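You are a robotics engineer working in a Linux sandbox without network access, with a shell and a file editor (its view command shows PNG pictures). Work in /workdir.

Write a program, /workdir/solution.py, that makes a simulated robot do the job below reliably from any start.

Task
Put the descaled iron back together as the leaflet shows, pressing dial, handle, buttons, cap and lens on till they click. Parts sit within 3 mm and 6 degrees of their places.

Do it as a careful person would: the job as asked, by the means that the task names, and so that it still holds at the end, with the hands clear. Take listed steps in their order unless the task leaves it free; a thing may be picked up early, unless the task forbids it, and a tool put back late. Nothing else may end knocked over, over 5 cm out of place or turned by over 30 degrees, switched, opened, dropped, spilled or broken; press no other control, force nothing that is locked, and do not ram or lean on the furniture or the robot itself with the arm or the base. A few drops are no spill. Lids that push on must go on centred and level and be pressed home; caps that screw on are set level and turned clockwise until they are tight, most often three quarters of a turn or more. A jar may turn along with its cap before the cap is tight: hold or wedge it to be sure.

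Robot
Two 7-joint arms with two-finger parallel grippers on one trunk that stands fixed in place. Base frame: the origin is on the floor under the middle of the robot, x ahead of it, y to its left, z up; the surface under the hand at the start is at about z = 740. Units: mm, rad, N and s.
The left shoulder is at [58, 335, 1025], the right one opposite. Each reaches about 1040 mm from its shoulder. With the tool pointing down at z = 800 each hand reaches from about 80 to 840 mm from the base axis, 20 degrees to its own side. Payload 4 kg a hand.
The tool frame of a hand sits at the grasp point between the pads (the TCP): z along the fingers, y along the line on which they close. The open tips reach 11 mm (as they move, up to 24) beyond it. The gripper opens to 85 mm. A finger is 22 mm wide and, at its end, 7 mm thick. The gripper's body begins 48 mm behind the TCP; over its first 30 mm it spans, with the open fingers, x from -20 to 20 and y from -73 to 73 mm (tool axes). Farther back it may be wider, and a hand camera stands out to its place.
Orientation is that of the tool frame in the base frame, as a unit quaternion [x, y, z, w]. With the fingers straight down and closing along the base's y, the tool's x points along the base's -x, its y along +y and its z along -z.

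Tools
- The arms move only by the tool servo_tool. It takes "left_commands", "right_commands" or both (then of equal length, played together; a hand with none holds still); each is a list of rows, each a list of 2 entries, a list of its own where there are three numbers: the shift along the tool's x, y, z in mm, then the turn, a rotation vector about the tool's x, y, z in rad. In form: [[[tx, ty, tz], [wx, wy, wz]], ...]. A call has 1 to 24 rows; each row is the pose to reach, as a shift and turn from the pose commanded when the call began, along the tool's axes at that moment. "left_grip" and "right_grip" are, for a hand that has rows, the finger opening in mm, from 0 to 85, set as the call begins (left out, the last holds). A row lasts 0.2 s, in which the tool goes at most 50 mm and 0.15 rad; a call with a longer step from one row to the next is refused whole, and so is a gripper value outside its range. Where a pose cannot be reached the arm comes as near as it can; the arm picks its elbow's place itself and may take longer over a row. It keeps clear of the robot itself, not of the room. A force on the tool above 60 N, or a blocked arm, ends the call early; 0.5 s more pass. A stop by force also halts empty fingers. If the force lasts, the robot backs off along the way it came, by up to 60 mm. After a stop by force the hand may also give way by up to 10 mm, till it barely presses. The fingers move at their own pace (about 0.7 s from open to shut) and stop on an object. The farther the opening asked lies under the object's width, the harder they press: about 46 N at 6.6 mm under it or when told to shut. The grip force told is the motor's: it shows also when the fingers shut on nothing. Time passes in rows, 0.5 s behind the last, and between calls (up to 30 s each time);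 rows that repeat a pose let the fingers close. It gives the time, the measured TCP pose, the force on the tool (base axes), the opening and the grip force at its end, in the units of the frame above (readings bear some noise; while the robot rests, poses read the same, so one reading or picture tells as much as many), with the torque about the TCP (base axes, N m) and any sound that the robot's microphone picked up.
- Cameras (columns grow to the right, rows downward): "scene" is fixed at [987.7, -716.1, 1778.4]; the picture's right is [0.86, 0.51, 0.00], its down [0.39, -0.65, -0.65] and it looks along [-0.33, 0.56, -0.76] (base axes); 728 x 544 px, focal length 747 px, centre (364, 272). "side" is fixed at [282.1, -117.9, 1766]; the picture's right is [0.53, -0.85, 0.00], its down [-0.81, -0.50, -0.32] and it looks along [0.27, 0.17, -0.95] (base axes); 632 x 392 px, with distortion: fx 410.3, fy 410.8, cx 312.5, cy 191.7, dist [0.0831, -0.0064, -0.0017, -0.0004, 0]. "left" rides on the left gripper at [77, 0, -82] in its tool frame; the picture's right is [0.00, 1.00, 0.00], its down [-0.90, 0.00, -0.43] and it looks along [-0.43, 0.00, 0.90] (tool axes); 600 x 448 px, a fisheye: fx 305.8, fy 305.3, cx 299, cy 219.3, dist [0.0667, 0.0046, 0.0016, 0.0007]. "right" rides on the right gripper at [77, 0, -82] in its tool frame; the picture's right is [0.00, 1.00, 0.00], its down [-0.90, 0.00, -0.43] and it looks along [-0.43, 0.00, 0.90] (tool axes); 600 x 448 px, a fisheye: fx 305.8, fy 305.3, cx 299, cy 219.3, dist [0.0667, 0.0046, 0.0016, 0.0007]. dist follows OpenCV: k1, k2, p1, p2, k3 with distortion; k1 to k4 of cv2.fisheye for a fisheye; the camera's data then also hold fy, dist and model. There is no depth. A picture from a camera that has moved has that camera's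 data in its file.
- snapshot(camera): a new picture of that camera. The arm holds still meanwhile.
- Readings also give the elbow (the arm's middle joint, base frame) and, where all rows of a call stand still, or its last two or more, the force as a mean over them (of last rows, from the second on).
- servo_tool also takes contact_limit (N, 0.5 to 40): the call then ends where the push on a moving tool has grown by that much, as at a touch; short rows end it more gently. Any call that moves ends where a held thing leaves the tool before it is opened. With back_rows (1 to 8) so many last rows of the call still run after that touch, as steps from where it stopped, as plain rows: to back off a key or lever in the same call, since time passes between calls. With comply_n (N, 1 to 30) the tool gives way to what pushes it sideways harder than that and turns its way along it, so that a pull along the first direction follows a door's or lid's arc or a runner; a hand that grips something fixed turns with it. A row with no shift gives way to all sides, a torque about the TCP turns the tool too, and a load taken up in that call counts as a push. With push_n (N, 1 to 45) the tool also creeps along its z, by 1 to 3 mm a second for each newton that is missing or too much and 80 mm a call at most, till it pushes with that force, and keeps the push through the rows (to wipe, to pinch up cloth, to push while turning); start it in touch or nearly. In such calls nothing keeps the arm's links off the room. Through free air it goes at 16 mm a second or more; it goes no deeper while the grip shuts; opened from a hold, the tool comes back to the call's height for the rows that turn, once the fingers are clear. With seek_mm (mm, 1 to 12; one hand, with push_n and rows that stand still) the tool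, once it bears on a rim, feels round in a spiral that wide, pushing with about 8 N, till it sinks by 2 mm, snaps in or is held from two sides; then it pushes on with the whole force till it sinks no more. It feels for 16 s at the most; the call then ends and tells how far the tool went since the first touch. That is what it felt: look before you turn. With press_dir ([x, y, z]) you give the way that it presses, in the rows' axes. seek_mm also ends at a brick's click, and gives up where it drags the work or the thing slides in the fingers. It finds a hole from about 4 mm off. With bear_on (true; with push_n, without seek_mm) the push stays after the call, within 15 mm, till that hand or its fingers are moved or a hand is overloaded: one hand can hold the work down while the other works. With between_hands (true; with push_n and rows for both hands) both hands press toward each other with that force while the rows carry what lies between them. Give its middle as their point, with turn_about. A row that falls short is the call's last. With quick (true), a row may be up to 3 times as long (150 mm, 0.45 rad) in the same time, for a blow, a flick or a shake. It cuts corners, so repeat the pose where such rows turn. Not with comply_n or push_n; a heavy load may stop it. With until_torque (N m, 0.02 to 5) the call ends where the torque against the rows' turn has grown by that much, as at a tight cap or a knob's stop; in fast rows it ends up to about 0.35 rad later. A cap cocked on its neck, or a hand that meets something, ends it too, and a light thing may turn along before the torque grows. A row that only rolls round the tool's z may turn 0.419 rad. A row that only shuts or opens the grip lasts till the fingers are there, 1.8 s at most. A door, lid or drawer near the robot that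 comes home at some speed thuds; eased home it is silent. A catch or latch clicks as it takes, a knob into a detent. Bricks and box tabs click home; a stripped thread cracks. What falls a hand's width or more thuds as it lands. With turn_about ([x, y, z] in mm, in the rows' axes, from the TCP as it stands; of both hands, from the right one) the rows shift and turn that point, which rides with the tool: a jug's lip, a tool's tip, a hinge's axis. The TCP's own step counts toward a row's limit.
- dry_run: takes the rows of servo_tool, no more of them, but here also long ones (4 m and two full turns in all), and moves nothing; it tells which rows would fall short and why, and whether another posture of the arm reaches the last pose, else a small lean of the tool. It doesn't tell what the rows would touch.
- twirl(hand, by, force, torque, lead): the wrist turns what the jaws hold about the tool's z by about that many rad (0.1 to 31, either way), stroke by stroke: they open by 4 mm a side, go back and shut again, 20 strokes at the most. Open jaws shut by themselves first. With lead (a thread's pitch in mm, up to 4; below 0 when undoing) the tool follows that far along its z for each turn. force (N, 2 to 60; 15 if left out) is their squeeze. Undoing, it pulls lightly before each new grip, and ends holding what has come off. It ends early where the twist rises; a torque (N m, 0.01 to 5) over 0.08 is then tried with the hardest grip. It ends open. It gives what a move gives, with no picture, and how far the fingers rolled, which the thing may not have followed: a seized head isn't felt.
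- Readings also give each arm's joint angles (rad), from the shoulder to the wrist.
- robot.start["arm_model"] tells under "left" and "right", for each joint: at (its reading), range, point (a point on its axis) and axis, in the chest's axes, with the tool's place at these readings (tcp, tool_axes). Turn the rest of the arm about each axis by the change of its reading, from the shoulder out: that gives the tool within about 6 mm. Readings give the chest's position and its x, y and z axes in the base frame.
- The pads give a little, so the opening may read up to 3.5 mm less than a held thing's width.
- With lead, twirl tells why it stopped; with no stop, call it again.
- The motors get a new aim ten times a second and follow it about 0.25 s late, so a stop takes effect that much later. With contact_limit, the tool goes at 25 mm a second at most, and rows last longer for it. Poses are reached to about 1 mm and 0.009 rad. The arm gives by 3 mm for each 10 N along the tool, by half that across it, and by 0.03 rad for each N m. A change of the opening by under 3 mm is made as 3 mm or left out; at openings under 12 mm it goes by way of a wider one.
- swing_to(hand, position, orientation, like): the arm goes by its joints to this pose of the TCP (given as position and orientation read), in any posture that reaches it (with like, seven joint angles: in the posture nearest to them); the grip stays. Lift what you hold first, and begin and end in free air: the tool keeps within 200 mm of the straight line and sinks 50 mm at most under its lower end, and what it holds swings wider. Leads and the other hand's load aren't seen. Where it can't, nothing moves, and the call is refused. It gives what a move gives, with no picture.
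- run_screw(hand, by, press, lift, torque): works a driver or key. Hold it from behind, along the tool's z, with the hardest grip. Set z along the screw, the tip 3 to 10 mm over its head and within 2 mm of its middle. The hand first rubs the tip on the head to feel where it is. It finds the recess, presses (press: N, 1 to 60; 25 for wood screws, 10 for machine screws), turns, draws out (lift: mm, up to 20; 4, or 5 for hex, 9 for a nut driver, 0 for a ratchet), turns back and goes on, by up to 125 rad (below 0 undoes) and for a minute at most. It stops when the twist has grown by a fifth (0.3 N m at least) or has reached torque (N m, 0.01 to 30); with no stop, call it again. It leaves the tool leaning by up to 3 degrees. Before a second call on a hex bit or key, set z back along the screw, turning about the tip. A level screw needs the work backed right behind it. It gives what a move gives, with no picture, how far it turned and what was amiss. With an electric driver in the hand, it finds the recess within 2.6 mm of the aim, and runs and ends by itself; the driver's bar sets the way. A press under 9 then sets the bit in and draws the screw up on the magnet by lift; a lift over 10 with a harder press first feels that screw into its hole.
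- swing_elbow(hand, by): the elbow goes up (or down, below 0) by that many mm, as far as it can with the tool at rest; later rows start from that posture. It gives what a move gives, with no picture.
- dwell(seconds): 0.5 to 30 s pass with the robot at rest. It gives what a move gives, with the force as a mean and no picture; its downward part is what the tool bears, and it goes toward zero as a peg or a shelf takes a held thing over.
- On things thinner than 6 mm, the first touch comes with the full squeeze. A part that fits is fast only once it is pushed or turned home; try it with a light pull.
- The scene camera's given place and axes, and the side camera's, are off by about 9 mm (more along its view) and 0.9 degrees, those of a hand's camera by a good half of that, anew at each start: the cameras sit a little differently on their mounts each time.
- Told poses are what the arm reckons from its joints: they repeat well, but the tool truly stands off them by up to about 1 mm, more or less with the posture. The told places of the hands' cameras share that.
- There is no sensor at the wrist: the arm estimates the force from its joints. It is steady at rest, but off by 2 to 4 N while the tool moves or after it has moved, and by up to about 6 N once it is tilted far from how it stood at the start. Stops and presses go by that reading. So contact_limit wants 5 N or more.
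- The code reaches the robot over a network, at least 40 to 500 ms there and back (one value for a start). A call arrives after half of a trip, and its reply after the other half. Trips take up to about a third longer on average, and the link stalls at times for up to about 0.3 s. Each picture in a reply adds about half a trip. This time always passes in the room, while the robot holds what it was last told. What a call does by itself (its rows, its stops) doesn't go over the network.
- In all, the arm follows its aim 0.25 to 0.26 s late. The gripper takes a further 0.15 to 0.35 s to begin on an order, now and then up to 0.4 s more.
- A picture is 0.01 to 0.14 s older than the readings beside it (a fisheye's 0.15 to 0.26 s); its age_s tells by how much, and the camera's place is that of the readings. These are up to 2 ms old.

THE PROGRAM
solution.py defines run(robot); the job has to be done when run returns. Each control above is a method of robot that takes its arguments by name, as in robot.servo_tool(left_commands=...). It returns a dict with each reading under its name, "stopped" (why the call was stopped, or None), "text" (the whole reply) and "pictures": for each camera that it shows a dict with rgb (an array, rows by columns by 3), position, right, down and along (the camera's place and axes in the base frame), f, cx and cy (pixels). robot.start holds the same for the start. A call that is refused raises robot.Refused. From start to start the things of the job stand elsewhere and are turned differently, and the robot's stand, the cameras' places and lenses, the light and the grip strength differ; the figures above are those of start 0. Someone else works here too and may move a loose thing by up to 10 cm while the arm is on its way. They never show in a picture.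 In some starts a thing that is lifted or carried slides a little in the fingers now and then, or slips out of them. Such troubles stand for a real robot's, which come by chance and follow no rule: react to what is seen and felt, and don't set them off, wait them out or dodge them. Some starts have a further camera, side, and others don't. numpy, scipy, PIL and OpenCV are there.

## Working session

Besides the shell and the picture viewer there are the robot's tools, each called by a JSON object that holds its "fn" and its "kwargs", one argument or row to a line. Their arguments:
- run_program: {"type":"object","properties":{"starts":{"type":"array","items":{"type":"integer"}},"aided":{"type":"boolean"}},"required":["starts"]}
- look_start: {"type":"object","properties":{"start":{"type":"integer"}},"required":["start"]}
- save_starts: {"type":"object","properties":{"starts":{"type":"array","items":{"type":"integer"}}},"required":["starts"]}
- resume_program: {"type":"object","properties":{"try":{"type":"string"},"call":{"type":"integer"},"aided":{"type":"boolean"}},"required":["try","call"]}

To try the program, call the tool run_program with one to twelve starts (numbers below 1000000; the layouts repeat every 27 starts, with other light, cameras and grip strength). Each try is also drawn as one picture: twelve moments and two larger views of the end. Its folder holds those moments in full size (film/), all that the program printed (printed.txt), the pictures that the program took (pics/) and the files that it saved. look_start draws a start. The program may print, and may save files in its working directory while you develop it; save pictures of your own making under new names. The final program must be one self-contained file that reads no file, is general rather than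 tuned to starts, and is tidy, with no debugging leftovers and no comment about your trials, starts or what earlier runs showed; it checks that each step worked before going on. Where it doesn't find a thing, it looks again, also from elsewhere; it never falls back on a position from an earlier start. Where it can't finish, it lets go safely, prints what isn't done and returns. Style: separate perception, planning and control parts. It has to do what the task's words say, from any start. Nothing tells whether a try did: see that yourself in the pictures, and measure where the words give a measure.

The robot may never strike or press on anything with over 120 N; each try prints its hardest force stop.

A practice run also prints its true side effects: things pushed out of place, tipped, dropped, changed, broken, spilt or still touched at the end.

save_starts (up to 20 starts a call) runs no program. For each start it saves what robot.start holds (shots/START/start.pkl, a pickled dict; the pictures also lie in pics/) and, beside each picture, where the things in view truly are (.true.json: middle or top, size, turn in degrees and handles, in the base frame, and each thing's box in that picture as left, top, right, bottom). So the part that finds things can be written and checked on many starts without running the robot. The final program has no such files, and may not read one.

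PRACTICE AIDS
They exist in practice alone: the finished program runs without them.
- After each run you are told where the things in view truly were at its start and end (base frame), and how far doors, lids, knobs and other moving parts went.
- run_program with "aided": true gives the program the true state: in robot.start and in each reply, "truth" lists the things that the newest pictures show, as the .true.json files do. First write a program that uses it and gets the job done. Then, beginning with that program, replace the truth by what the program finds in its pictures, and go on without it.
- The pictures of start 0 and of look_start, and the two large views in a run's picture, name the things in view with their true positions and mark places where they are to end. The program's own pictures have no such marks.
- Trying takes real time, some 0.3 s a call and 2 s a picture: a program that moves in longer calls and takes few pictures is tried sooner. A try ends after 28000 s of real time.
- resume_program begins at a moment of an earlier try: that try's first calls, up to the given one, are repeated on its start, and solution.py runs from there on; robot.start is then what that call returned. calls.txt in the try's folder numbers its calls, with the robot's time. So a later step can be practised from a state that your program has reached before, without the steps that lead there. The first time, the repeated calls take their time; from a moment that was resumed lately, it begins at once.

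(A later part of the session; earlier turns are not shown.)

```bash
cd /workdir; cat src/60_job*; cat dev/t_log.py
```

```text
# ======================================================================================
# The job
# ======================================================================================

# Poses of the left hand from which it surveys the table: x, y, height, yaw and tilt in degrees. The right mirrors them.
SURVEYS = [[(600, 410, 250, 90, -15), (620, 110, 250, 90, -15), (640, 150, 220, 180, -20), (570, 170, 170, 270, 15),
            (600, 420, 250, 270, -15)],
           [(690, 380, 210, 135, -15), (500, 460, 200, 180, 0), (470, 200, 190, 225, 0), (660, 40, 210, 130, -20)]]

ATTEMPTS = 5
PECKS_PER_LOOK = (16, 30, 45)
HAND_FORCES = (15, 22)
TIP_FORCES = (12, 20, 28, 36, 44, 50, 53)
ON_RIM, SEATED, HOME = 1.5, 1.5, 2.5


class Job:
    def __init__(self, robot):
        self.arms = {hand: Arm(robot, hand) for hand in HANDS}
        self.bench = Bench([arm.eye for arm in self.arms.values()])
        self.inserted, self.clicked, self.done = set(), set(), []
        self.last_hand, self.first_stand = HANDS[0], None

    @property
    def tall_things(self):
        return [thing for thing in self.bench.placed() if thing.kind is LEAFLET]

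    @property
    def clicks(self):
        return sum(arm.clicks for arm in self.arms.values())

    def use(self, hand):
        for other in HANDS:
            if other != hand:
                self.arms[other].park(self.tall_things)
        self.last_hand = hand
        return self.arms[hand]

    def survey(self, views=()):
        """Looks over the table with both hands, and again from elsewhere if something is missing."""
        views = list(views)
        for poses in SURVEYS:
            for hand in sorted(HANDS, key=lambda hand: hand != self.last_hand):
                arm, side = self.use(hand), SIDE[hand]
                for x, y, height, yaw, tilt in poses:
                    pose = frame((x, side * y, TABLE + height), pointing_down(side * np.radians(yaw), np.radians(tilt)))
                    arm.fly(pose, self.tall_things, grip=85)
                    views.append(arm.look())
            self.bench.take_stock(views)
            if len(self.bench.placed()) == len(self.bench.things):
                return

    def confirm(self, body, views):
        if not self.bench.track(body, views):
            raise Setback(f"the {body.kind.name} is not where it was")

    def take_hold(self, part, plan):
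        arm, grasp = self.use(plan.hand), plan.source_turn @ plan.grasp
        arm.fly(shifted(part.world() @ grasp, z=120), self.tall_things, grip=plan.width + OPEN_BY)
        views = [arm.look()]
        self.confirm(part, views)
        arm.descend_to(shifted(part.world() @ grasp, z=min(part.kind.shape.height + 10, 40)))
        views.append(arm.look())
        self.confirm(part, views)
        if arm.feel_down(part.world() @ grasp, 0) > 2.5:
            raise Setback(f"the fingers meet something on their way to the {part.kind.name}")
        arm.set_grip(0)
        if abs(arm.width - plan.width + 1) > 4:
            arm.set_grip(plan.width + OPEN_BY)
            raise Setback(f"the fingers do not get hold of the {part.kind.name}")
        return arm

    def pick(self, part, plan):
        arm, bench = self.take_hold(part, plan), self.bench
        in_tool = inverse(arm.pose) @ part.world() @ plan.source_turn
        in_tool[1, 3] = inverse(plan.grasp)[1, 3]
        bench.take_in_hand(part, arm.eye, in_tool)
        arm.load, arm.plan = part, plan
        arm.rise(LIFT)
        bench.track_held(part, arm.look())
        return arm

    def let_go(self, arm, pose, carrier=None):
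        part, arm.load = arm.load, None
        part.put(pose, carrier)
        arm.set_grip(arm.width + LET_GO_BY + 3 * (part.kind is SEAL))
        arm.rise(35)

    def set_down(self, arm, pose):
        """Stands the held part on the table."""
        arm.fly(shifted(pose @ arm.grasp, z=25), self.tall_things)
        self.bench.track_held(arm.load, arm.look())
        arm.feel_down(pose @ arm.grasp, 8)
        self.let_go(arm, pose)

    def set_aside(self, arm):
        """Puts the held part where it can be taken afresh."""
        part, rack = arm.load, self.bench.first(RACK)
        if part.kind is ROD and rack.pose is not None:
            with suppress(Setback):
                return self.insert(arm, rack, frame(RACKED[-1][1]), RACK_RIMS, 0)
        for spot in self.bench.free_spots(part, arm.pose[:2, 3]):
            goal = Goal(level(*spot, TABLE))
            cost, turn, _ = cheapest_turn(arm.hand, goal, ANY_WAY, arm.grasp, arm.width + OPEN_BY, self.bench.placed(), arm.pose)
            if cost < AWKWARD:
                return self.set_down(arm, goal.pose @ turn)
        raise Setback(f"there is no room for the {part.kind.name}")

    def gauge(self, arm, place, rim):
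        """Touches the rim off centre, which tells how far along the camera's line of sight the held part sits.

        Tells whether it met the rim, rather than slipping into its guide."""
        goal, hold = place @ arm.grasp, arm.load.parent
        error = arm.feel_down(shifted(goal, *(3.5 * goal[:3, 1])), 7 - rim) - rim
        if error > 6:
            raise Setback(f"the {arm.load.kind.name} meets something over its guide")
        if error > -5.5:
            hold.pose = hold.pose @ frame((0, 0, -error / (goal @ hold.pose)[2, 2]))
        return error > -5.5

    def feel_in(self, arm, place, rims, early, count):
        """Takes the held part down its guides to the place. Tells whether it got in."""
        kind = arm.load.kind
        hop = 3 if kind.turns == ANY_WAY and self.gauge(arm, place, rims[0]) else 0

        def on_rim(gap):
            return any(abs(gap - rim) < ON_RIM for rim in rims)

        for nudge in pecks(kind, count):
            goal = place @ nudge @ arm.grasp
            gap, hop = arm.feel_down(goal, -early or 7, hop=hop), 3
            for force in HAND_FORCES:
                if early + SEATED < gap < max(rims) and not on_rim(gap):
                    gap = arm.feel_down(goal, GIVE[2] * force - early, force)
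            if gap < early + SEATED or (gap < max(rims) and not on_rim(gap)):
                return True
        return False

    def headroom(self, carrier, seat, rims):
        """How high over its seat a part is clear of the carrier and all that is on it."""
        top = max(part.world()[2, 3] + part.kind.shape.height for part in self.bench.group(carrier.chain()[-1]))
        return max(max(rims) + 20, top - (carrier.world() @ seat)[2, 3] + 3)

    def insert(self, arm, carrier, seat, rims, early):
        """Takes the held part to its seat on the carrier and lets it go there."""
        part, bench, lift = arm.load, self.bench, self.headroom(carrier, seat, rims)

        def place(turn):
            pose = carrier.world() @ seat @ turn
            return level(*pose[:3, 3], yaw_of(pose))

        for count in PECKS_PER_LOOK:
            cost, turn, raised = cheapest_turn(arm.hand, Goal(place(np.eye(4)), lift, early), part.kind.turns, arm.plan.grasp,
                                               arm.plan.width + LET_GO_BY, bench.placed())
            if turn is None:
                raise Setback(f"the {arm.hand} hand cannot reach the seat of the {part.kind.name}")
            above = shifted(place(turn) @ arm.grasp, z=lift + 20)
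            arm.fly(shifted(above, *(-45 * unit(above[:2, 0]))), self.tall_things)
            views = [arm.look()]
            bench.track_held(part, views[0])
            steady = bench.track(carrier, views)
            if steady:
                arm.descend_to(shifted(place(turn) @ arm.grasp, z=max(rims) + 10))
                views.append(arm.look())
                bench.track_held(part, views[1])
                steady = bench.track(carrier, views)
            if steady is None:
                raise Setback(f"the {carrier.kind.name} is not where it was")
            if steady and self.feel_in(arm, place(turn), rims, raised, count):
                return self.let_go(arm, seat @ turn, carrier)
        raise Setback(f"the {part.kind.name} does not find its guide")

    def slide_iron(self, stand):
        """Slides the iron over the table, holding it by its topmost firm part. Tells whether there was a way."""
        iron = self.bench.first(SOLEPLATE)
        part = [part for part in [iron] + self.done if part.kind in (SOLEPLATE, HEEL, HANDLE)][-1]
        plan = plan_slide(part, stand, self.bench.placed())
        if plan:
            arm = self.take_hold(part, plan)
            self.first_stand = iron.pose if self.first_stand is None else self.first_stand
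            hold = inverse(iron.pose) @ arm.aim
            try:
                arm.follow([pose @ hold for pose in between(iron.pose, stand, ROWS_PER_CALL)])
            finally:
                arm.set_grip(plan.width + OPEN_BY)
            iron.pose = arm.pose @ inverse(hold)
            arm.rise(LIFT)
        return plan is not None

    def bring_within_reach(self, kind, carrier, seat):
        """Makes sure that a hand can get at the seat, and gives the goal there."""
        iron, obstacles = self.bench.first(SOLEPLATE), self.bench.placed()

        def goal(spare=0):
            return Goal(carrier.world() @ seat, self.headroom(carrier, seat, kind.rims) + spare, kind.early)

        def easy_at(stand):
            present, iron.pose = iron.pose, stand
            easy, iron.pose = can_reach(kind, goal(60), obstacles), present
            return easy

        if can_reach(kind, goal(15), obstacles) or any(self.slide_iron(stand) for stand in filter(easy_at, nearer_stands(iron.pose))):
            return goal()
        raise Setback(f"no hand can reach the seat of the {kind.name}")

    def put_iron_back(self):
        if self.first_stand is not None:
            moved = untwist(inverse(self.first_stand) @ self.bench.first(SOLEPLATE).pose)
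            if np.linalg.norm(moved[:3]) > 30 or abs(moved[5]) > 0.3:
                self.slide_iron(self.first_stand)

    def fetch(self, part, goal):
        """Picks the part up with a hand that can take it to the goal, if need be after passing it on over the table."""
        obstacles = self.bench.placed([part])
        plan = plan_transfer(part.kind, part.world(), goal, obstacles)
        if (plan is None or plan.cost > AWKWARD) and part.kind is not ROD:
            first, stop = plan_relay(part.kind, part.world(), goal, self.bench.free_spots(part, (500, 0)), obstacles)
            if first:
                self.set_down(self.pick(part, first), stop @ first.goal_turn)
                plan = plan_transfer(part.kind, part.world(), goal, obstacles)
        if plan is None:
            raise Setback(f"no hand can take the {part.kind.name} to its seat")
        return self.pick(part, plan)

    def press(self, part, push):
        """Presses the part home with the finger tips, and feels whether it sits as low as it should."""
        kind, present = part.kind, self.arms[self.last_hand].aim
        plan = plan_push(part, push, self.bench.placed([part]), self.last_hand, present)
        if plan is None:
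            raise Setback(f"no hand can press the {kind.name}")
        arm, grasp = self.use(plan[0]), plan[1]
        hover = shifted(part.world() @ grasp, z=kind.early + 22)
        if np.linalg.norm(untwist(inverse(arm.aim) @ hover) * (1, 1, 0, 300, 300, 300)) < 25:
            arm.rise(max(hover[2, 3] - arm.aim[2, 3], 0))
        else:
            arm.fly(shifted(hover, z=40), self.tall_things)
        arm.descend_to(hover, grip=push.width)
        self.confirm(part, [arm.look()])
        goal, clicks = part.world() @ grasp, self.clicks
        gap = arm.feel_down(goal, 9)
        wants_click = kind.clicks and part not in self.clicked
        if -4 < gap < kind.rims[0] - 1:
            arm.bear_down(goal, TIP_FORCES if wants_click else TIP_FORCES[:-2], wants_click)
            gap = arm.feel_down(goal, 9, hop=3)
        if self.clicks > clicks:
            self.clicked.add(part)
        arm.rise(30)
        return gap

    def mount(self, kind, carrier, seat):
        """One step of the leaflet."""
        waiting = [part for part in self.bench.placed(self.done) if part.kind is kind]
        if not waiting or carrier not in self.bench.placed():
            raise Setback(f"the {carrier.kind.name if waiting else kind.name} is nowhere to be seen")
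        part = max(waiting, key=lambda part: part in self.inserted)
        if part not in self.inserted:
            arm = self.fetch(part, self.bring_within_reach(kind, carrier, seat))
            clicks = self.clicks
            self.insert(arm, carrier, seat, kind.rims, kind.early)
            self.inserted.add(part)
            if self.clicks > clicks:
                self.clicked.add(part)
        for push in kind.pushes:
            gap = self.press(part, push)
            if part in self.clicked or (abs(gap) < HOME and not kind.clicks):
                return self.done.append(part)
            if not -4 < gap < HOME + 1:
                self.inserted.discard(part)
                part.put(shifted(part.seat, z=gap), carrier) if gap > 0 else part.put(None)
                raise Setback(f"the {kind.name} does not sit in its seat")
        raise Setback(f"the {kind.name} does not go home")

    def free_hands(self):
        """Leaves both hands empty and above the things."""
        for arm in self.arms.values():
            arm.call("dwell", seconds=1.0)
            arm.relax()
            if arm.load and arm.width < 3:
                arm.load.put(None)
                arm.load = None
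            if arm.load:
                self.set_aside(arm)

    def assemble(self):
        self.survey(arm.first_view for arm in self.arms.values())
        for kind, on, place in STEPS:
            for attempt in range(ATTEMPTS):
                try:
                    if attempt:
                        self.free_hands()
                        self.survey()
                    self.mount(kind, self.bench.first(on), frame(place))
                    break
                except Setback as setback:
                    print(f"Setback: {setback}.")
            else:
                return

    def withdraw(self):
        with suppress(Setback):
            self.free_hands()
            self.put_iron_back()
        for arm in self.arms.values():
            with suppress(Setback):
                arm.park(self.tall_things)


def run(robot):
    job = Job(robot)
    try:
        job.assemble()
    except Setback as setback:
        print(f"Setback: {setback}.")
    job.withdraw()
    missing = [kind.name for kind, _, _ in STEPS[len(job.done):]]
    print(f"Not done: {', '.join(missing)}." if missing else "The iron is back together.")

import pickle, traceback, time, sys
np.set_printoptions(suppress=True,precision=1,linewidth=200)
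LOG=[]; JOB=[None]; OUT=open('log.txt','w'); NCALL=[0]; REF=[0]; CLOCK=[0]
def say(*a): print(*a,file=OUT,flush=True)
_print=print
def print(*a,**k):
    _print(*a,**k)
    if not k: _print('!!! c%d'%NCALL[0],*a,file=OUT,flush=True)
def snap_state(view):
    j=JOB[0]; out=[]
    for b in j.bench.shown(view):
        out.append((b.kind.name,b.world(view),'held' if isinstance(b.chain()[-1],Tool) else 'iron' if b.chain()[-1].kind is SOLEPLATE else 'loose'))
    return out
class Spy:
    def __init__(s,r): s.r=r; s.start=r.start; s.Refused=r.Refused; s.last=r.start
    def __getattr__(s,n):
        def f(**k):
            NCALL[0]+=1; s.last=getattr(s.r,n)(**k); CLOCK[0]=s.last.get('clock',CLOCK[0])
            if n!='servo_tool':
                h=[l for l in s.last['text'].split('\n') if l.startswith('heard')]
                if h or n=='swing_elbow': say('    c%d'%NCALL[0],n,h)
            return s.last
        return f
_view_of=Arm.view_of
def view_of(self,picture):
    v=_view_of(self,picture); v.n=len(LOG); v.truth=self.robot.last.get('truth'); LOG.append(dict(hand=self.hand,picture=picture,width=self.width,truth=v.truth,clock=self.reply['clock'],call=NCALL[0]))
    if JOB[0] and JOB[0].bench.placed(): keep([v])
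    return v
Arm.view_of=view_of
def keep(views):
    for v in views: LOG[v.n].update(state=snap_state(v),mount=v.eye.pose)
_servo=Arm.servo
def servo(self,poses,grip=None,bearing=False,**o):
    w0=self.width; ok=None
    try:
        ok=_servo(self,poses,grip,bearing,**o); return ok
    finally:
        r=self.reply
        extra=[l for l in r['text'].split('\n') if l and not l.startswith(('clock','left_','right_','chest','truth')) and 'allow a turn' not in l]
        extra=['T' if 'as much as was asked' in l else l for l in extra]; F=self.reading('contact_force')
        if bearing or r['stopped'] or extra or not ok or (grip==0 and self.width>1) or (grip is None and abs(w0-self.width)>1) or np.linalg.norm(F)>6:
            say('    c%d'%NCALL[0],self.hand[0],*[v for k,v in o.items()],'w%.1f'%self.width,'miss',self.pose[:3,3]-poses[-1][:3,3],'z%.1f'%(self.pose[2,3]-REF[0]),'F',F.round().astype(int),'' if ok or r['stopped'] else 'SHORT',' | '.join(extra)[:260])
Arm.servo=servo
def wrap_method(cls,name,after):
    f=getattr(cls,name)
    def g(self,*a,**k):
        st=after(self,None,*a); r=f(self,*a,**k); after(self,[st,r],*a); return r
    setattr(cls,name,g)
def d6(a,b): return (untwist(inverse(a)@b)*[1,1,1,1e3,1e3,1e3]).round(1)
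def a_track(b,st,body,views):
    if st is None: return body.world()
    keep(views[-1:]); g=b.group(body.chain()[-1])
    say('  track',body.kind.name,[v.n for v in views],st[1],d6(st[0],body.world()),'sup%.0f'%(100*edge_support(views[-1:],g,b.shown(views[-1]))))
def a_held(b,st,part,view):
    if st is None: return part.parent.pose
    keep([view]); say('  held',view.n,d6(st[0],part.parent.pose),'sup%.0f'%(100*edge_support([view],[part],b.placed())),'w',LOG[view.n]['width'])
def a_stock(b,st,views):
    if st is None: return time.time()
    keep(views); say('STOCK',[v.n for v in views][::len(views)-1],'%ds'%(time.time()-st[0]),' '.join('%s %s'%(t.kind.name[:4],'MISSING' if t.pose is None else '%d,%d/%d'%(*t.pose[:2,3],np.degrees(yaw_of(t.pose)))) for t in b.things if t.parent is None)); save_log()
def tilt_of(R): return np.degrees(np.arcsin(-R[2,0]))
def a_pick(j,st,part,plan):
    if st is None: REF[0]=0; say('##',part.kind.name,plan.hand,'cost%.0f tilt%.0f early%d'%(plan.cost,tilt_of(plan.grasp),plan.early),'c%d'%NCALL[0],'t%.0f'%CLOCK[0])
_fd=Arm.feel_down
def feel_down(self,goal,*a,**k): REF[0]=goal[2,3]; return _fd(self,goal,*a,**k)
Arm.feel_down=feel_down
def a_gauge(j,st,arm,place,rim):
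    if st is None: return arm.load.parent.pose
    say('  GAUGE',arm.load.kind.name,'%.1f'%d6(st[0],arm.load.parent.pose)[2])
def a_feel(j,st,arm,place,rims,early,count):
    if st is None: return NCALL[0]
    g=place@arm.grasp; o=arm.aim[:3,3]-g[:3,3]; ex=unit(g[:2,0]); ey=g[:2,1]
    say('  FEEL',arm.load.kind.name,st[1],'calls',NCALL[0]-st[0],'gap%.1f'%(arm.pose[2,3]-g[2,3]),'off %.1f %.1f'%(o[:2]@ex,o[:2]@ey),arm.hand)
def a_press(j,st,part,push):
    if st is None: return NCALL[0]
    say('  PRESS',part.kind.name,'x%d'%push.x,'gap%.1f'%st[1],'click',part in j.clicked,j.last_hand,'tilt%.0f'%tilt_of(j.arms[j.last_hand].aim),'c%d'%st[0])
def a_slide(j,st,stand):
    if st is None: return j.bench.first(SOLEPLATE).pose
    say('  SLIDE',st[1],d6(st[0],stand))
def a_down(j,st,arm,pose):
    if st is None: say('  SET DOWN',arm.load.kind.name,pose[:2,3])
for c,n,f in ((Bench,'track',a_track),(Bench,'track_held',a_held),(Bench,'take_stock',a_stock),(Job,'take_hold',a_pick),(Job,'slide_iron',a_slide),(Job,'gauge',a_gauge),(Job,'feel_in',a_feel),(Job,'press',a_press),(Job,'set_down',a_down)): wrap_method(c,n,f)
def save_log(): pickle.dump(LOG,open('log.pkl','wb'))
_init=Job.__init__
def init(self,r): _init(self,r); JOB[0]=self
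Job.__init__=init
_run=run
def run(robot):
    try: _run(Spy(robot))
    except Exception:
        say(traceback.format_exc()); print(traceback.format_exc().splitlines()[-1][:200])
    import resource; u=resource.getrusage(0); say('END c%d t%d cpu%d rss%d'%(NCALL[0],CLOCK[0],u.ru_utime,u.ru_maxrss/1000)); save_log()
```

```bash
cd /workdir; cat src/30_perception* src/34_bench*
```

```text
# ======================================================================================
# Perception: fitting shapes to the edges in the hand cameras' pictures
# ======================================================================================

NOMINAL_MOUNT = frame((77, 0, -82), rot_y(np.radians(-25.5)) @ rot_z(QUARTER))
TO_TINT = np.float32([[1 / 3, 1, 0], [1 / 3, -1, 1], [1 / 3, 0, -1]])

# How far a pose may be off (x, y, z in mm, then the three turns in rad); zero holds that axis.
MOUNT_PLAY = (5, 5, 5, 0.012, 0.012, 0.012)
ARM_PLAY = (0.5, 0.5, 0.5, 0.001, 0.001, 0.001)
ON_TABLE = (6, 6, 0, 0, 0, 0.1)
FIXED = (0,) * 6


class Body:
    """Something rigid, posed in its parent's frame or, without a parent, in the base frame."""

    def __init__(self, kind, pose, parent=None):
        self.kind = kind
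        self.put(pose, parent)

    def put(self, pose, parent=None):
        self.pose, self.seat, self.parent = pose, pose, parent

    def world(self, view=None):
        return self.pose if self.parent is None else self.parent.world(view) @ self.pose

    def chain(self):
        return [self] + (self.parent.chain() if self.parent else [])


class Tool(Body):
    """A hand's tool frame, which stands wherever it stood for the given view."""

    def world(self, view=None):
        return view.pose


class Eye(Body):
    """A hand's camera; its pose on the tool is calibrated from the pictures."""

    def __init__(self):
        super().__init__(None, NOMINAL_MOUNT, Tool(None, None))
        self.table_tint = None


class View:
    """A fisheye picture and the tool pose from which it was taken."""

    kind = None

    def __init__(self, eye, picture, width):
        axes = np.column_stack([picture["right"], picture["down"], picture["along"]])
        self.pose = frame(picture["position"], Rotation.from_matrix(axes).as_matrix()) @ inverse(NOMINAL_MOUNT)
        self.eye, self.gripper = eye, gripper_at(round(min(width, 85)))
        self.focal = np.array([picture["f"], picture["fy"]])
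        self.centre = np.array([picture["cx"], picture["cy"]])
        self.bend = np.r_[np.array(picture["dist"])[3::-1], 1]
        self.rgb = np.asarray(picture["rgb"], np.float32) / 255
        self.lab = cv2.GaussianBlur(cv2.cvtColor(self.rgb, cv2.COLOR_RGB2Lab), (0, 0), 0.6)

    @cached_property
    def tint(self):
        return np.log(cv2.GaussianBlur(self.rgb, (0, 0), 1) + 0.02) @ TO_TINT

    def pose_of(self, body):
        """The body's pose in the camera's frame."""
        return inverse(self.eye.world(self)) @ body.world(self)

    def project(self, points):
        radius = np.maximum(np.hypot(points[..., 0], points[..., 1]), 1e-9)
        angle = np.arctan2(radius, points[..., 2])
        return points[..., :2] * (angle * np.polyval(self.bend, angle ** 2) / radius)[..., None] * self.focal + self.centre

    def rays(self, pixels):
        """The directions, in the camera's frame, in which these pixels look."""
        bent, angles = (pixels - self.centre) / self.focal, np.linspace(0, 1.5, 300)
        angle = np.interp(np.linalg.norm(bent, axis=-1, keepdims=True), angles * np.polyval(self.bend, angles ** 2), angles)
        return np.concatenate([unit(bent) * np.sin(angle), np.cos(angle)], axis=-1)

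    def contains(self, pixels, margin=3):
        return ((pixels > margin) & (pixels < np.array(self.lab.shape[1::-1]) - 1 - margin)).all(-1)

    def unhidden(self, points, others):
        """Which points (in the camera's frame) are in the picture, and behind neither the gripper nor the others."""
        seen = self.contains(self.project(points))
        seen[seen] = ~self.gripper.hides(apply(self.eye.pose, points[seen]), self.eye.pose[:3, 3], 1.0)
        lifted = points - 0.8 * unit(points)
        for other in others:
            if seen.any():
                into = inverse(self.pose_of(other))
                seen[seen] = ~other.kind.shape.hides(apply(into, lifted[seen]), into[:3, 3])
        return seen

    def unexplained(self, known):
        """A picture that is 1 where neither the gripper nor a known thing shows."""
        rows, columns = self.lab.shape[:2]
        pixels = np.mgrid[1.5:columns:4, 1.5:rows:4].T
        free = self.unhidden(2000 * self.rays(pixels).reshape(-1, 3), known).reshape(pixels.shape[:2])
        return cv2.resize(cv2.erode(free.astype(np.float32), np.ones((3, 3))), (columns, rows))


def sample(picture, pixels, interpolation=cv2.INTER_LINEAR):
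    return cv2.remap(picture, pixels.astype(np.float32), None, interpolation, borderMode=cv2.BORDER_REPLICATE)


class Outline:
    """The edge samples of one body that one view should show, and where the picture has them."""

    def __init__(self, view, body, others):
        self.view, self.body = view, body
        shape, pose = body.kind.shape, view.pose_of(body)
        index = shape.seen_from(inverse(pose)[:3, 3])
        index = index[view.unhidden(apply(pose, shape.points[index]), [other for other in others if other is not body])]
        self.points = shape.points[index]
        self.pixels = view.project(apply(pose, self.points))
        self.along = unit(view.project(apply(pose, self.points + 0.1 * shape.tangents[index])) - self.pixels)
        self.across = self.along[:, ::-1] * (-1, 1)
        self.offsets = self.weights = np.zeros(len(index))
        self.stray = shape.roughness * view.focal[0] / np.linalg.norm(pose[:3, 3])

    def contrast(self, radius):
        """The colour step across each sample, at every half pixel up to the radius."""
        steps = np.arange(-radius - 1, radius + 1.01, 0.5)
        line = self.pixels[:, None] + steps[:, None] * self.across[:, None]
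        profile = np.mean([sample(self.view.lab, line + k * self.along[:, None], cv2.INTER_CUBIC) for k in (-1.5, 0, 1.5)], 0)
        return steps[1:-1], np.linalg.norm(profile[:, 2:] - profile[:, :-2], axis=2)

    def snap(self, radius):
        """Lets each sample find a strong edge near it."""
        radius += round(2 * self.stray) / 2
        steps, contrast = self.contrast(radius)
        before, middle, after = contrast[:, :-2], contrast[:, 1:-1], contrast[:, 2:]
        score = np.where((middle >= before) & (middle > after), middle * np.exp(-(steps[1:-1] / radius) ** 2), 0)
        best = np.arange(len(score)), score.argmax(1)
        bend = np.minimum(before[best] - 2 * middle[best] + after[best], -1e-6)
        self.offsets = np.clip(steps[1:-1][best[1]] + 0.25 * (before[best] - after[best]) / bend, -radius, radius)
        self.weights = np.clip((middle[best] - 1.5) / 5, 0, 1) * (score[best] > 0)

    def slide(self, radius):
        """Lets the outline as a whole find its edges, from farther off."""
        steps, contrast = self.contrast(radius)
        shifts = np.mgrid[-radius:radius + 1, -radius:radius + 1].reshape(2, -1).T
        shifts = shifts[np.hypot(*shifts.T) <= radius]
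        columns = np.rint(2 * (self.across @ shifts.T - steps[0])).astype(int)
        strength = cv2.blur(np.minimum(contrast, 8), (5, 1))
        self.offsets = self.across @ shifts[np.take_along_axis(strength, columns, 1).sum(0).argmax()]
        self.weights = np.ones(len(self.points))

    def moved(self):
        """How far each sample has moved across its edge since the outline was laid out."""
        pixels = self.view.project(apply(self.view.pose_of(self.body), self.points))
        return ((pixels - self.pixels) * self.across).sum(1)

    def slopes(self, node, play):
        """How the samples move across their edges with each axis of the node's pose, in units of its play."""
        pose, columns = node.pose, []
        for step in np.diag(play):
            node.pose = pose @ twist(1e-3 * step)
            columns.append(1e3 * self.moved())
        node.pose = pose
        return np.column_stack(columns)


def outlines(views, bodies, others):
    laid_out = [Outline(view, body, others) for view in views for body in bodies]
    return [outline for outline in laid_out if len(outline.points) >= 8]


def play_of(body, play):
    return np.array(play) * (1, 1, 1, 1, 1, body.kind.turns != ANY_WAY)


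def fit(views, play, others=(), radii=(4, 2.5, 1.5)):
    """Moves the bodies and cameras in play, {node: how far it may be off}, till their edges lie on those pictured."""
    nodes = list(play)
    bodies = [node for node in nodes if node.kind]
    starts = [node.pose for node in nodes]
    state = np.zeros(6 * len(nodes))
    for radius in radii:
        found = outlines(views, bodies, {*others, *bodies})
        if not found:
            return
        slopes = []
        for outline in found:
            outline.slide(radius) if radius > 5 else outline.snap(radius)
            acting = outline.body.chain() + [outline.view, outline.view.eye]
            slopes.append(np.hstack([outline.slopes(node, play[node]) if node in acting else np.zeros((len(outline.points), 6))
                                     for node in nodes]))
        slopes, step = np.vstack(slopes), np.zeros(len(state))
        offsets = np.concatenate([outline.offsets for outline in found])
        weights = np.concatenate([outline.weights * 8 / np.sqrt(len(outline.points)) for outline in found])
        stray = np.concatenate([np.full(len(outline.points), outline.stray) for outline in found])
        for attempt in range(8):
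            scale = 2 * stray + radius / min(attempt + 1, 5)
            robust = weights / (1 + stray ** 2) / (1 + ((offsets - slopes @ step) / scale) ** 2)
            weighted = slopes.T * robust
            step = np.linalg.solve(weighted @ slopes + np.eye(len(state)), weighted @ offsets - state)
        state += step
        for node, start, change in zip(nodes, starts, state.reshape(-1, 6)):
            node.pose = start @ twist(change * play[node])


def edge_support(views, bodies, others=()):
    """The share of the bodies' edges that the pictures bear out."""
    hits = []
    for outline in outlines(views, bodies, {*others, *bodies}):
        outline.snap(1.5)
        hits += list(outline.weights * (abs(outline.offsets) < 1 + outline.stray))
    return float(np.mean(hits)) if hits else 0.0


# ======================================================================================
# Perception: what stands where
# ======================================================================================

LANDMARKS = (DIAL, SKIRT, SOLEPLATE, HANDLE)
THE_REST = (LEAFLET, TANK, HEEL, RACK, SEAL, BUTTON, BUTTON, THERMOSTAT, LENS, CAP)

UNDER_THE_HAND = (3, 3, 0.8, 0.002, 0.002, 0.04)
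IN_SEAT = (0.4, 0.4, 0.3, 0.002, 0.002, 0.008)
IN_HAND = (2, 0.6, 2, 0.004, 0.04, 0.008)
BEYOND_DOUBT = 0.6
MOVED = 8.0


class Bench:
    """The things on the table, kept up to date from the pictures."""

    def __init__(self, eyes):
        self.eyes, self.table = eyes, np.array([WORK_AREA.mean(0)])
        self.things = [Body(kind, None) for kind in LANDMARKS + THE_REST]
        self.things += [Body(kind, frame(place), self.first(RACK)) for kind, place in RACKED]

    def first(self, kind):
        return next(thing for thing in self.things if thing.kind is kind)

    def group(self, body):
        """The body and all that it carries."""
        return [body] + [thing for thing in self.things if body in thing.chain()[1:]]

    def placed(self, but=()):
        """The things whose place on the table is known."""
        return [thing for thing in self.things if thing not in but and thing.chain()[-1].pose is not None]

    def shown(self, view, but=()):
        """The things that the view may show: those on the table and that in its own hand."""
        return self.placed(but) + [thing for thing in self.things if thing.chain()[-1] is view.eye.parent and thing not in but]

    def seek(self, body, views, known, area=WORK_AREA):
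        """Finds a loose thing anew. The rack is told by the rod that stands in it."""
        group = self.group(body)
        if body.kind is RACK and self.first(ROD) in group:
            rod = Body(ROD, None)
            return find([rod], views, known, area, TABLE + 6) and find(group, views, known, around(rod.pose, 6))
        return find(group, views, known, area + [[0, 0], [100 * (body.kind is LEAFLET), 0]])

    def take_stock(self, views):
        """Calibrates the cameras and finds every loose thing. Those that it doesn't find are left without a pose."""
        for eye in self.eyes:
            eye.table_tint = measure_table_tint([view for view in views if view.eye is eye])
        loose = [thing for thing in self.things if thing.parent is None]
        for thing in loose:
            thing.pose = None
        for batch, radii in (([thing for thing in loose if thing.kind in LANDMARKS], (14, 14, 8, 4, 2.5)),
                             ([thing for thing in loose if thing.kind not in LANDMARKS], (4, 2.5))):
            for thing in batch:
                if not self.seek(thing, views, self.placed()):
                    thing.pose = None
            self.adjust(views, {}, radii)
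        self.adjust(views, {view: ARM_PLAY for view in views}, (2.5, 1.5, 1.5))
        footprints = [apply(thing.world(), thing.kind.shape.solids[0].low)[:, :2] for thing in self.placed()]
        self.table = cv2.convexHull(np.vstack(footprints + [self.table]).astype(np.float32)).reshape(-1, 2)

    def adjust(self, views, more_play, radii):
        """Fits the things on the table and, while the large ones lie apart, the cameras' mounts with them."""
        things = [thing for thing in self.placed() if thing.kind is not LEAFLET]
        play = {thing: FIXED if thing.parent else play_of(thing, ON_TABLE) for thing in things}
        play |= {eye: MOUNT_PLAY for eye in self.eyes if self.first(SKIRT).parent is None}
        if things:
            fit(views, play | more_play, self.placed(), radii)

    def free_spots(self, part, near):
        """Places between the things where the table has room for the part, the nearest first."""
        reach, spots = part.kind.shape.reach, level_grid(WORK_AREA, TABLE + 3, 30).reshape(-1, 3)
        room = np.min([thing.kind.shape.distance(apply(inverse(thing.world()), spots)) for thing in self.placed([part])], axis=0)
        spots = [spot for spot in spots[room > reach + 25, :2] if cv2.pointPolygonTest(self.table, tuple(spot), True) > reach / 2]
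        return sorted(spots, key=lambda spot: np.linalg.norm(spot - near))

    def refit(self, group, views):
        """Fits a thing, and what it carries, to close views; tells how well the last of them bears it out."""
        root = group[0]
        root.pose = level(*root.pose[:2, 3], TABLE, yaw_of(root.pose))
        play = {root: play_of(root, UNDER_THE_HAND) * (1, 1, len(views) > 1, 1, 1, 1)}
        for part in group[1:]:
            part.pose, play[part] = part.seat, play_of(part, IN_SEAT)
        fit(views, play, self.shown(views[-1]), (7, 3, 2, 1.5))
        return edge_support(views[-1:], group, self.shown(views[-1]))

    def track(self, body, views):
        """Follows a thing in close views. Tells whether it stands where it was thought to, None if it is lost."""
        group, before = self.group(body.chain()[-1]), body.world()
        support, poses = self.refit(group, views), [part.pose for part in group]
        if support < BEYOND_DOUBT:
            found = self.seek(group[0], views[-1:], self.shown(views[-1], group), around(poses[0], 130))
            if found and self.refit(group, views[-1:]) > support + 0.15:
                return False
            for part, pose in zip(group, poses):
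                part.pose = pose
        return np.linalg.norm((body.world() - before)[:2, 3]) < MOVED if support > LEAST_SUPPORT else None

    def take_in_hand(self, part, eye, in_tool):
        """Hangs the part on the tool, by a frame at its foot whose z runs along the camera's line of sight."""
        sight = in_tool[:3, 3] - eye.pose[:3, 3]
        hold = frame(in_tool[:3, 3], rot_y(np.arctan2(sight[0], sight[2])))
        part.put(inverse(hold) @ in_tool, Body(None, hold, eye.parent))

    def track_held(self, part, view):
        """Follows the part between the pads, where it may slide. A picture doesn't tell a round part's distance."""
        hold, before, results = part.parent, part.parent.pose, []
        is_round, is_short = part.kind.turns == ANY_WAY, part.kind.shape.height < 35
        play = np.array(IN_HAND) * (1, 1, not is_round, 1, not (is_round and is_short), 1)
        starts = list(product((0, 4, -4), (0,) if is_round else (0, 4, -4), (0, 0.07, -0.07) if play[4] else (0,)))
        for across, along, pitch, radii in [(0, 0, 0, ())] + [(*start, (10, 4)) for start in starts]:
            hold.pose = before @ twist((across, 0, along, 0, pitch, 0))
            fit([view], {hold: play, part: FIXED}, self.placed(), (*radii, 2.5, 1.5, 1.5))
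            stayed = np.linalg.norm(hold.pose[:3, 3] - before[:3, 3]) < 1.2
            results.append((edge_support([view], [part], self.placed()) + 0.12 * stayed + 0.02 * (not radii), hold.pose))
        hold.pose = max(results, key=lambda result: result[0])[1]
```

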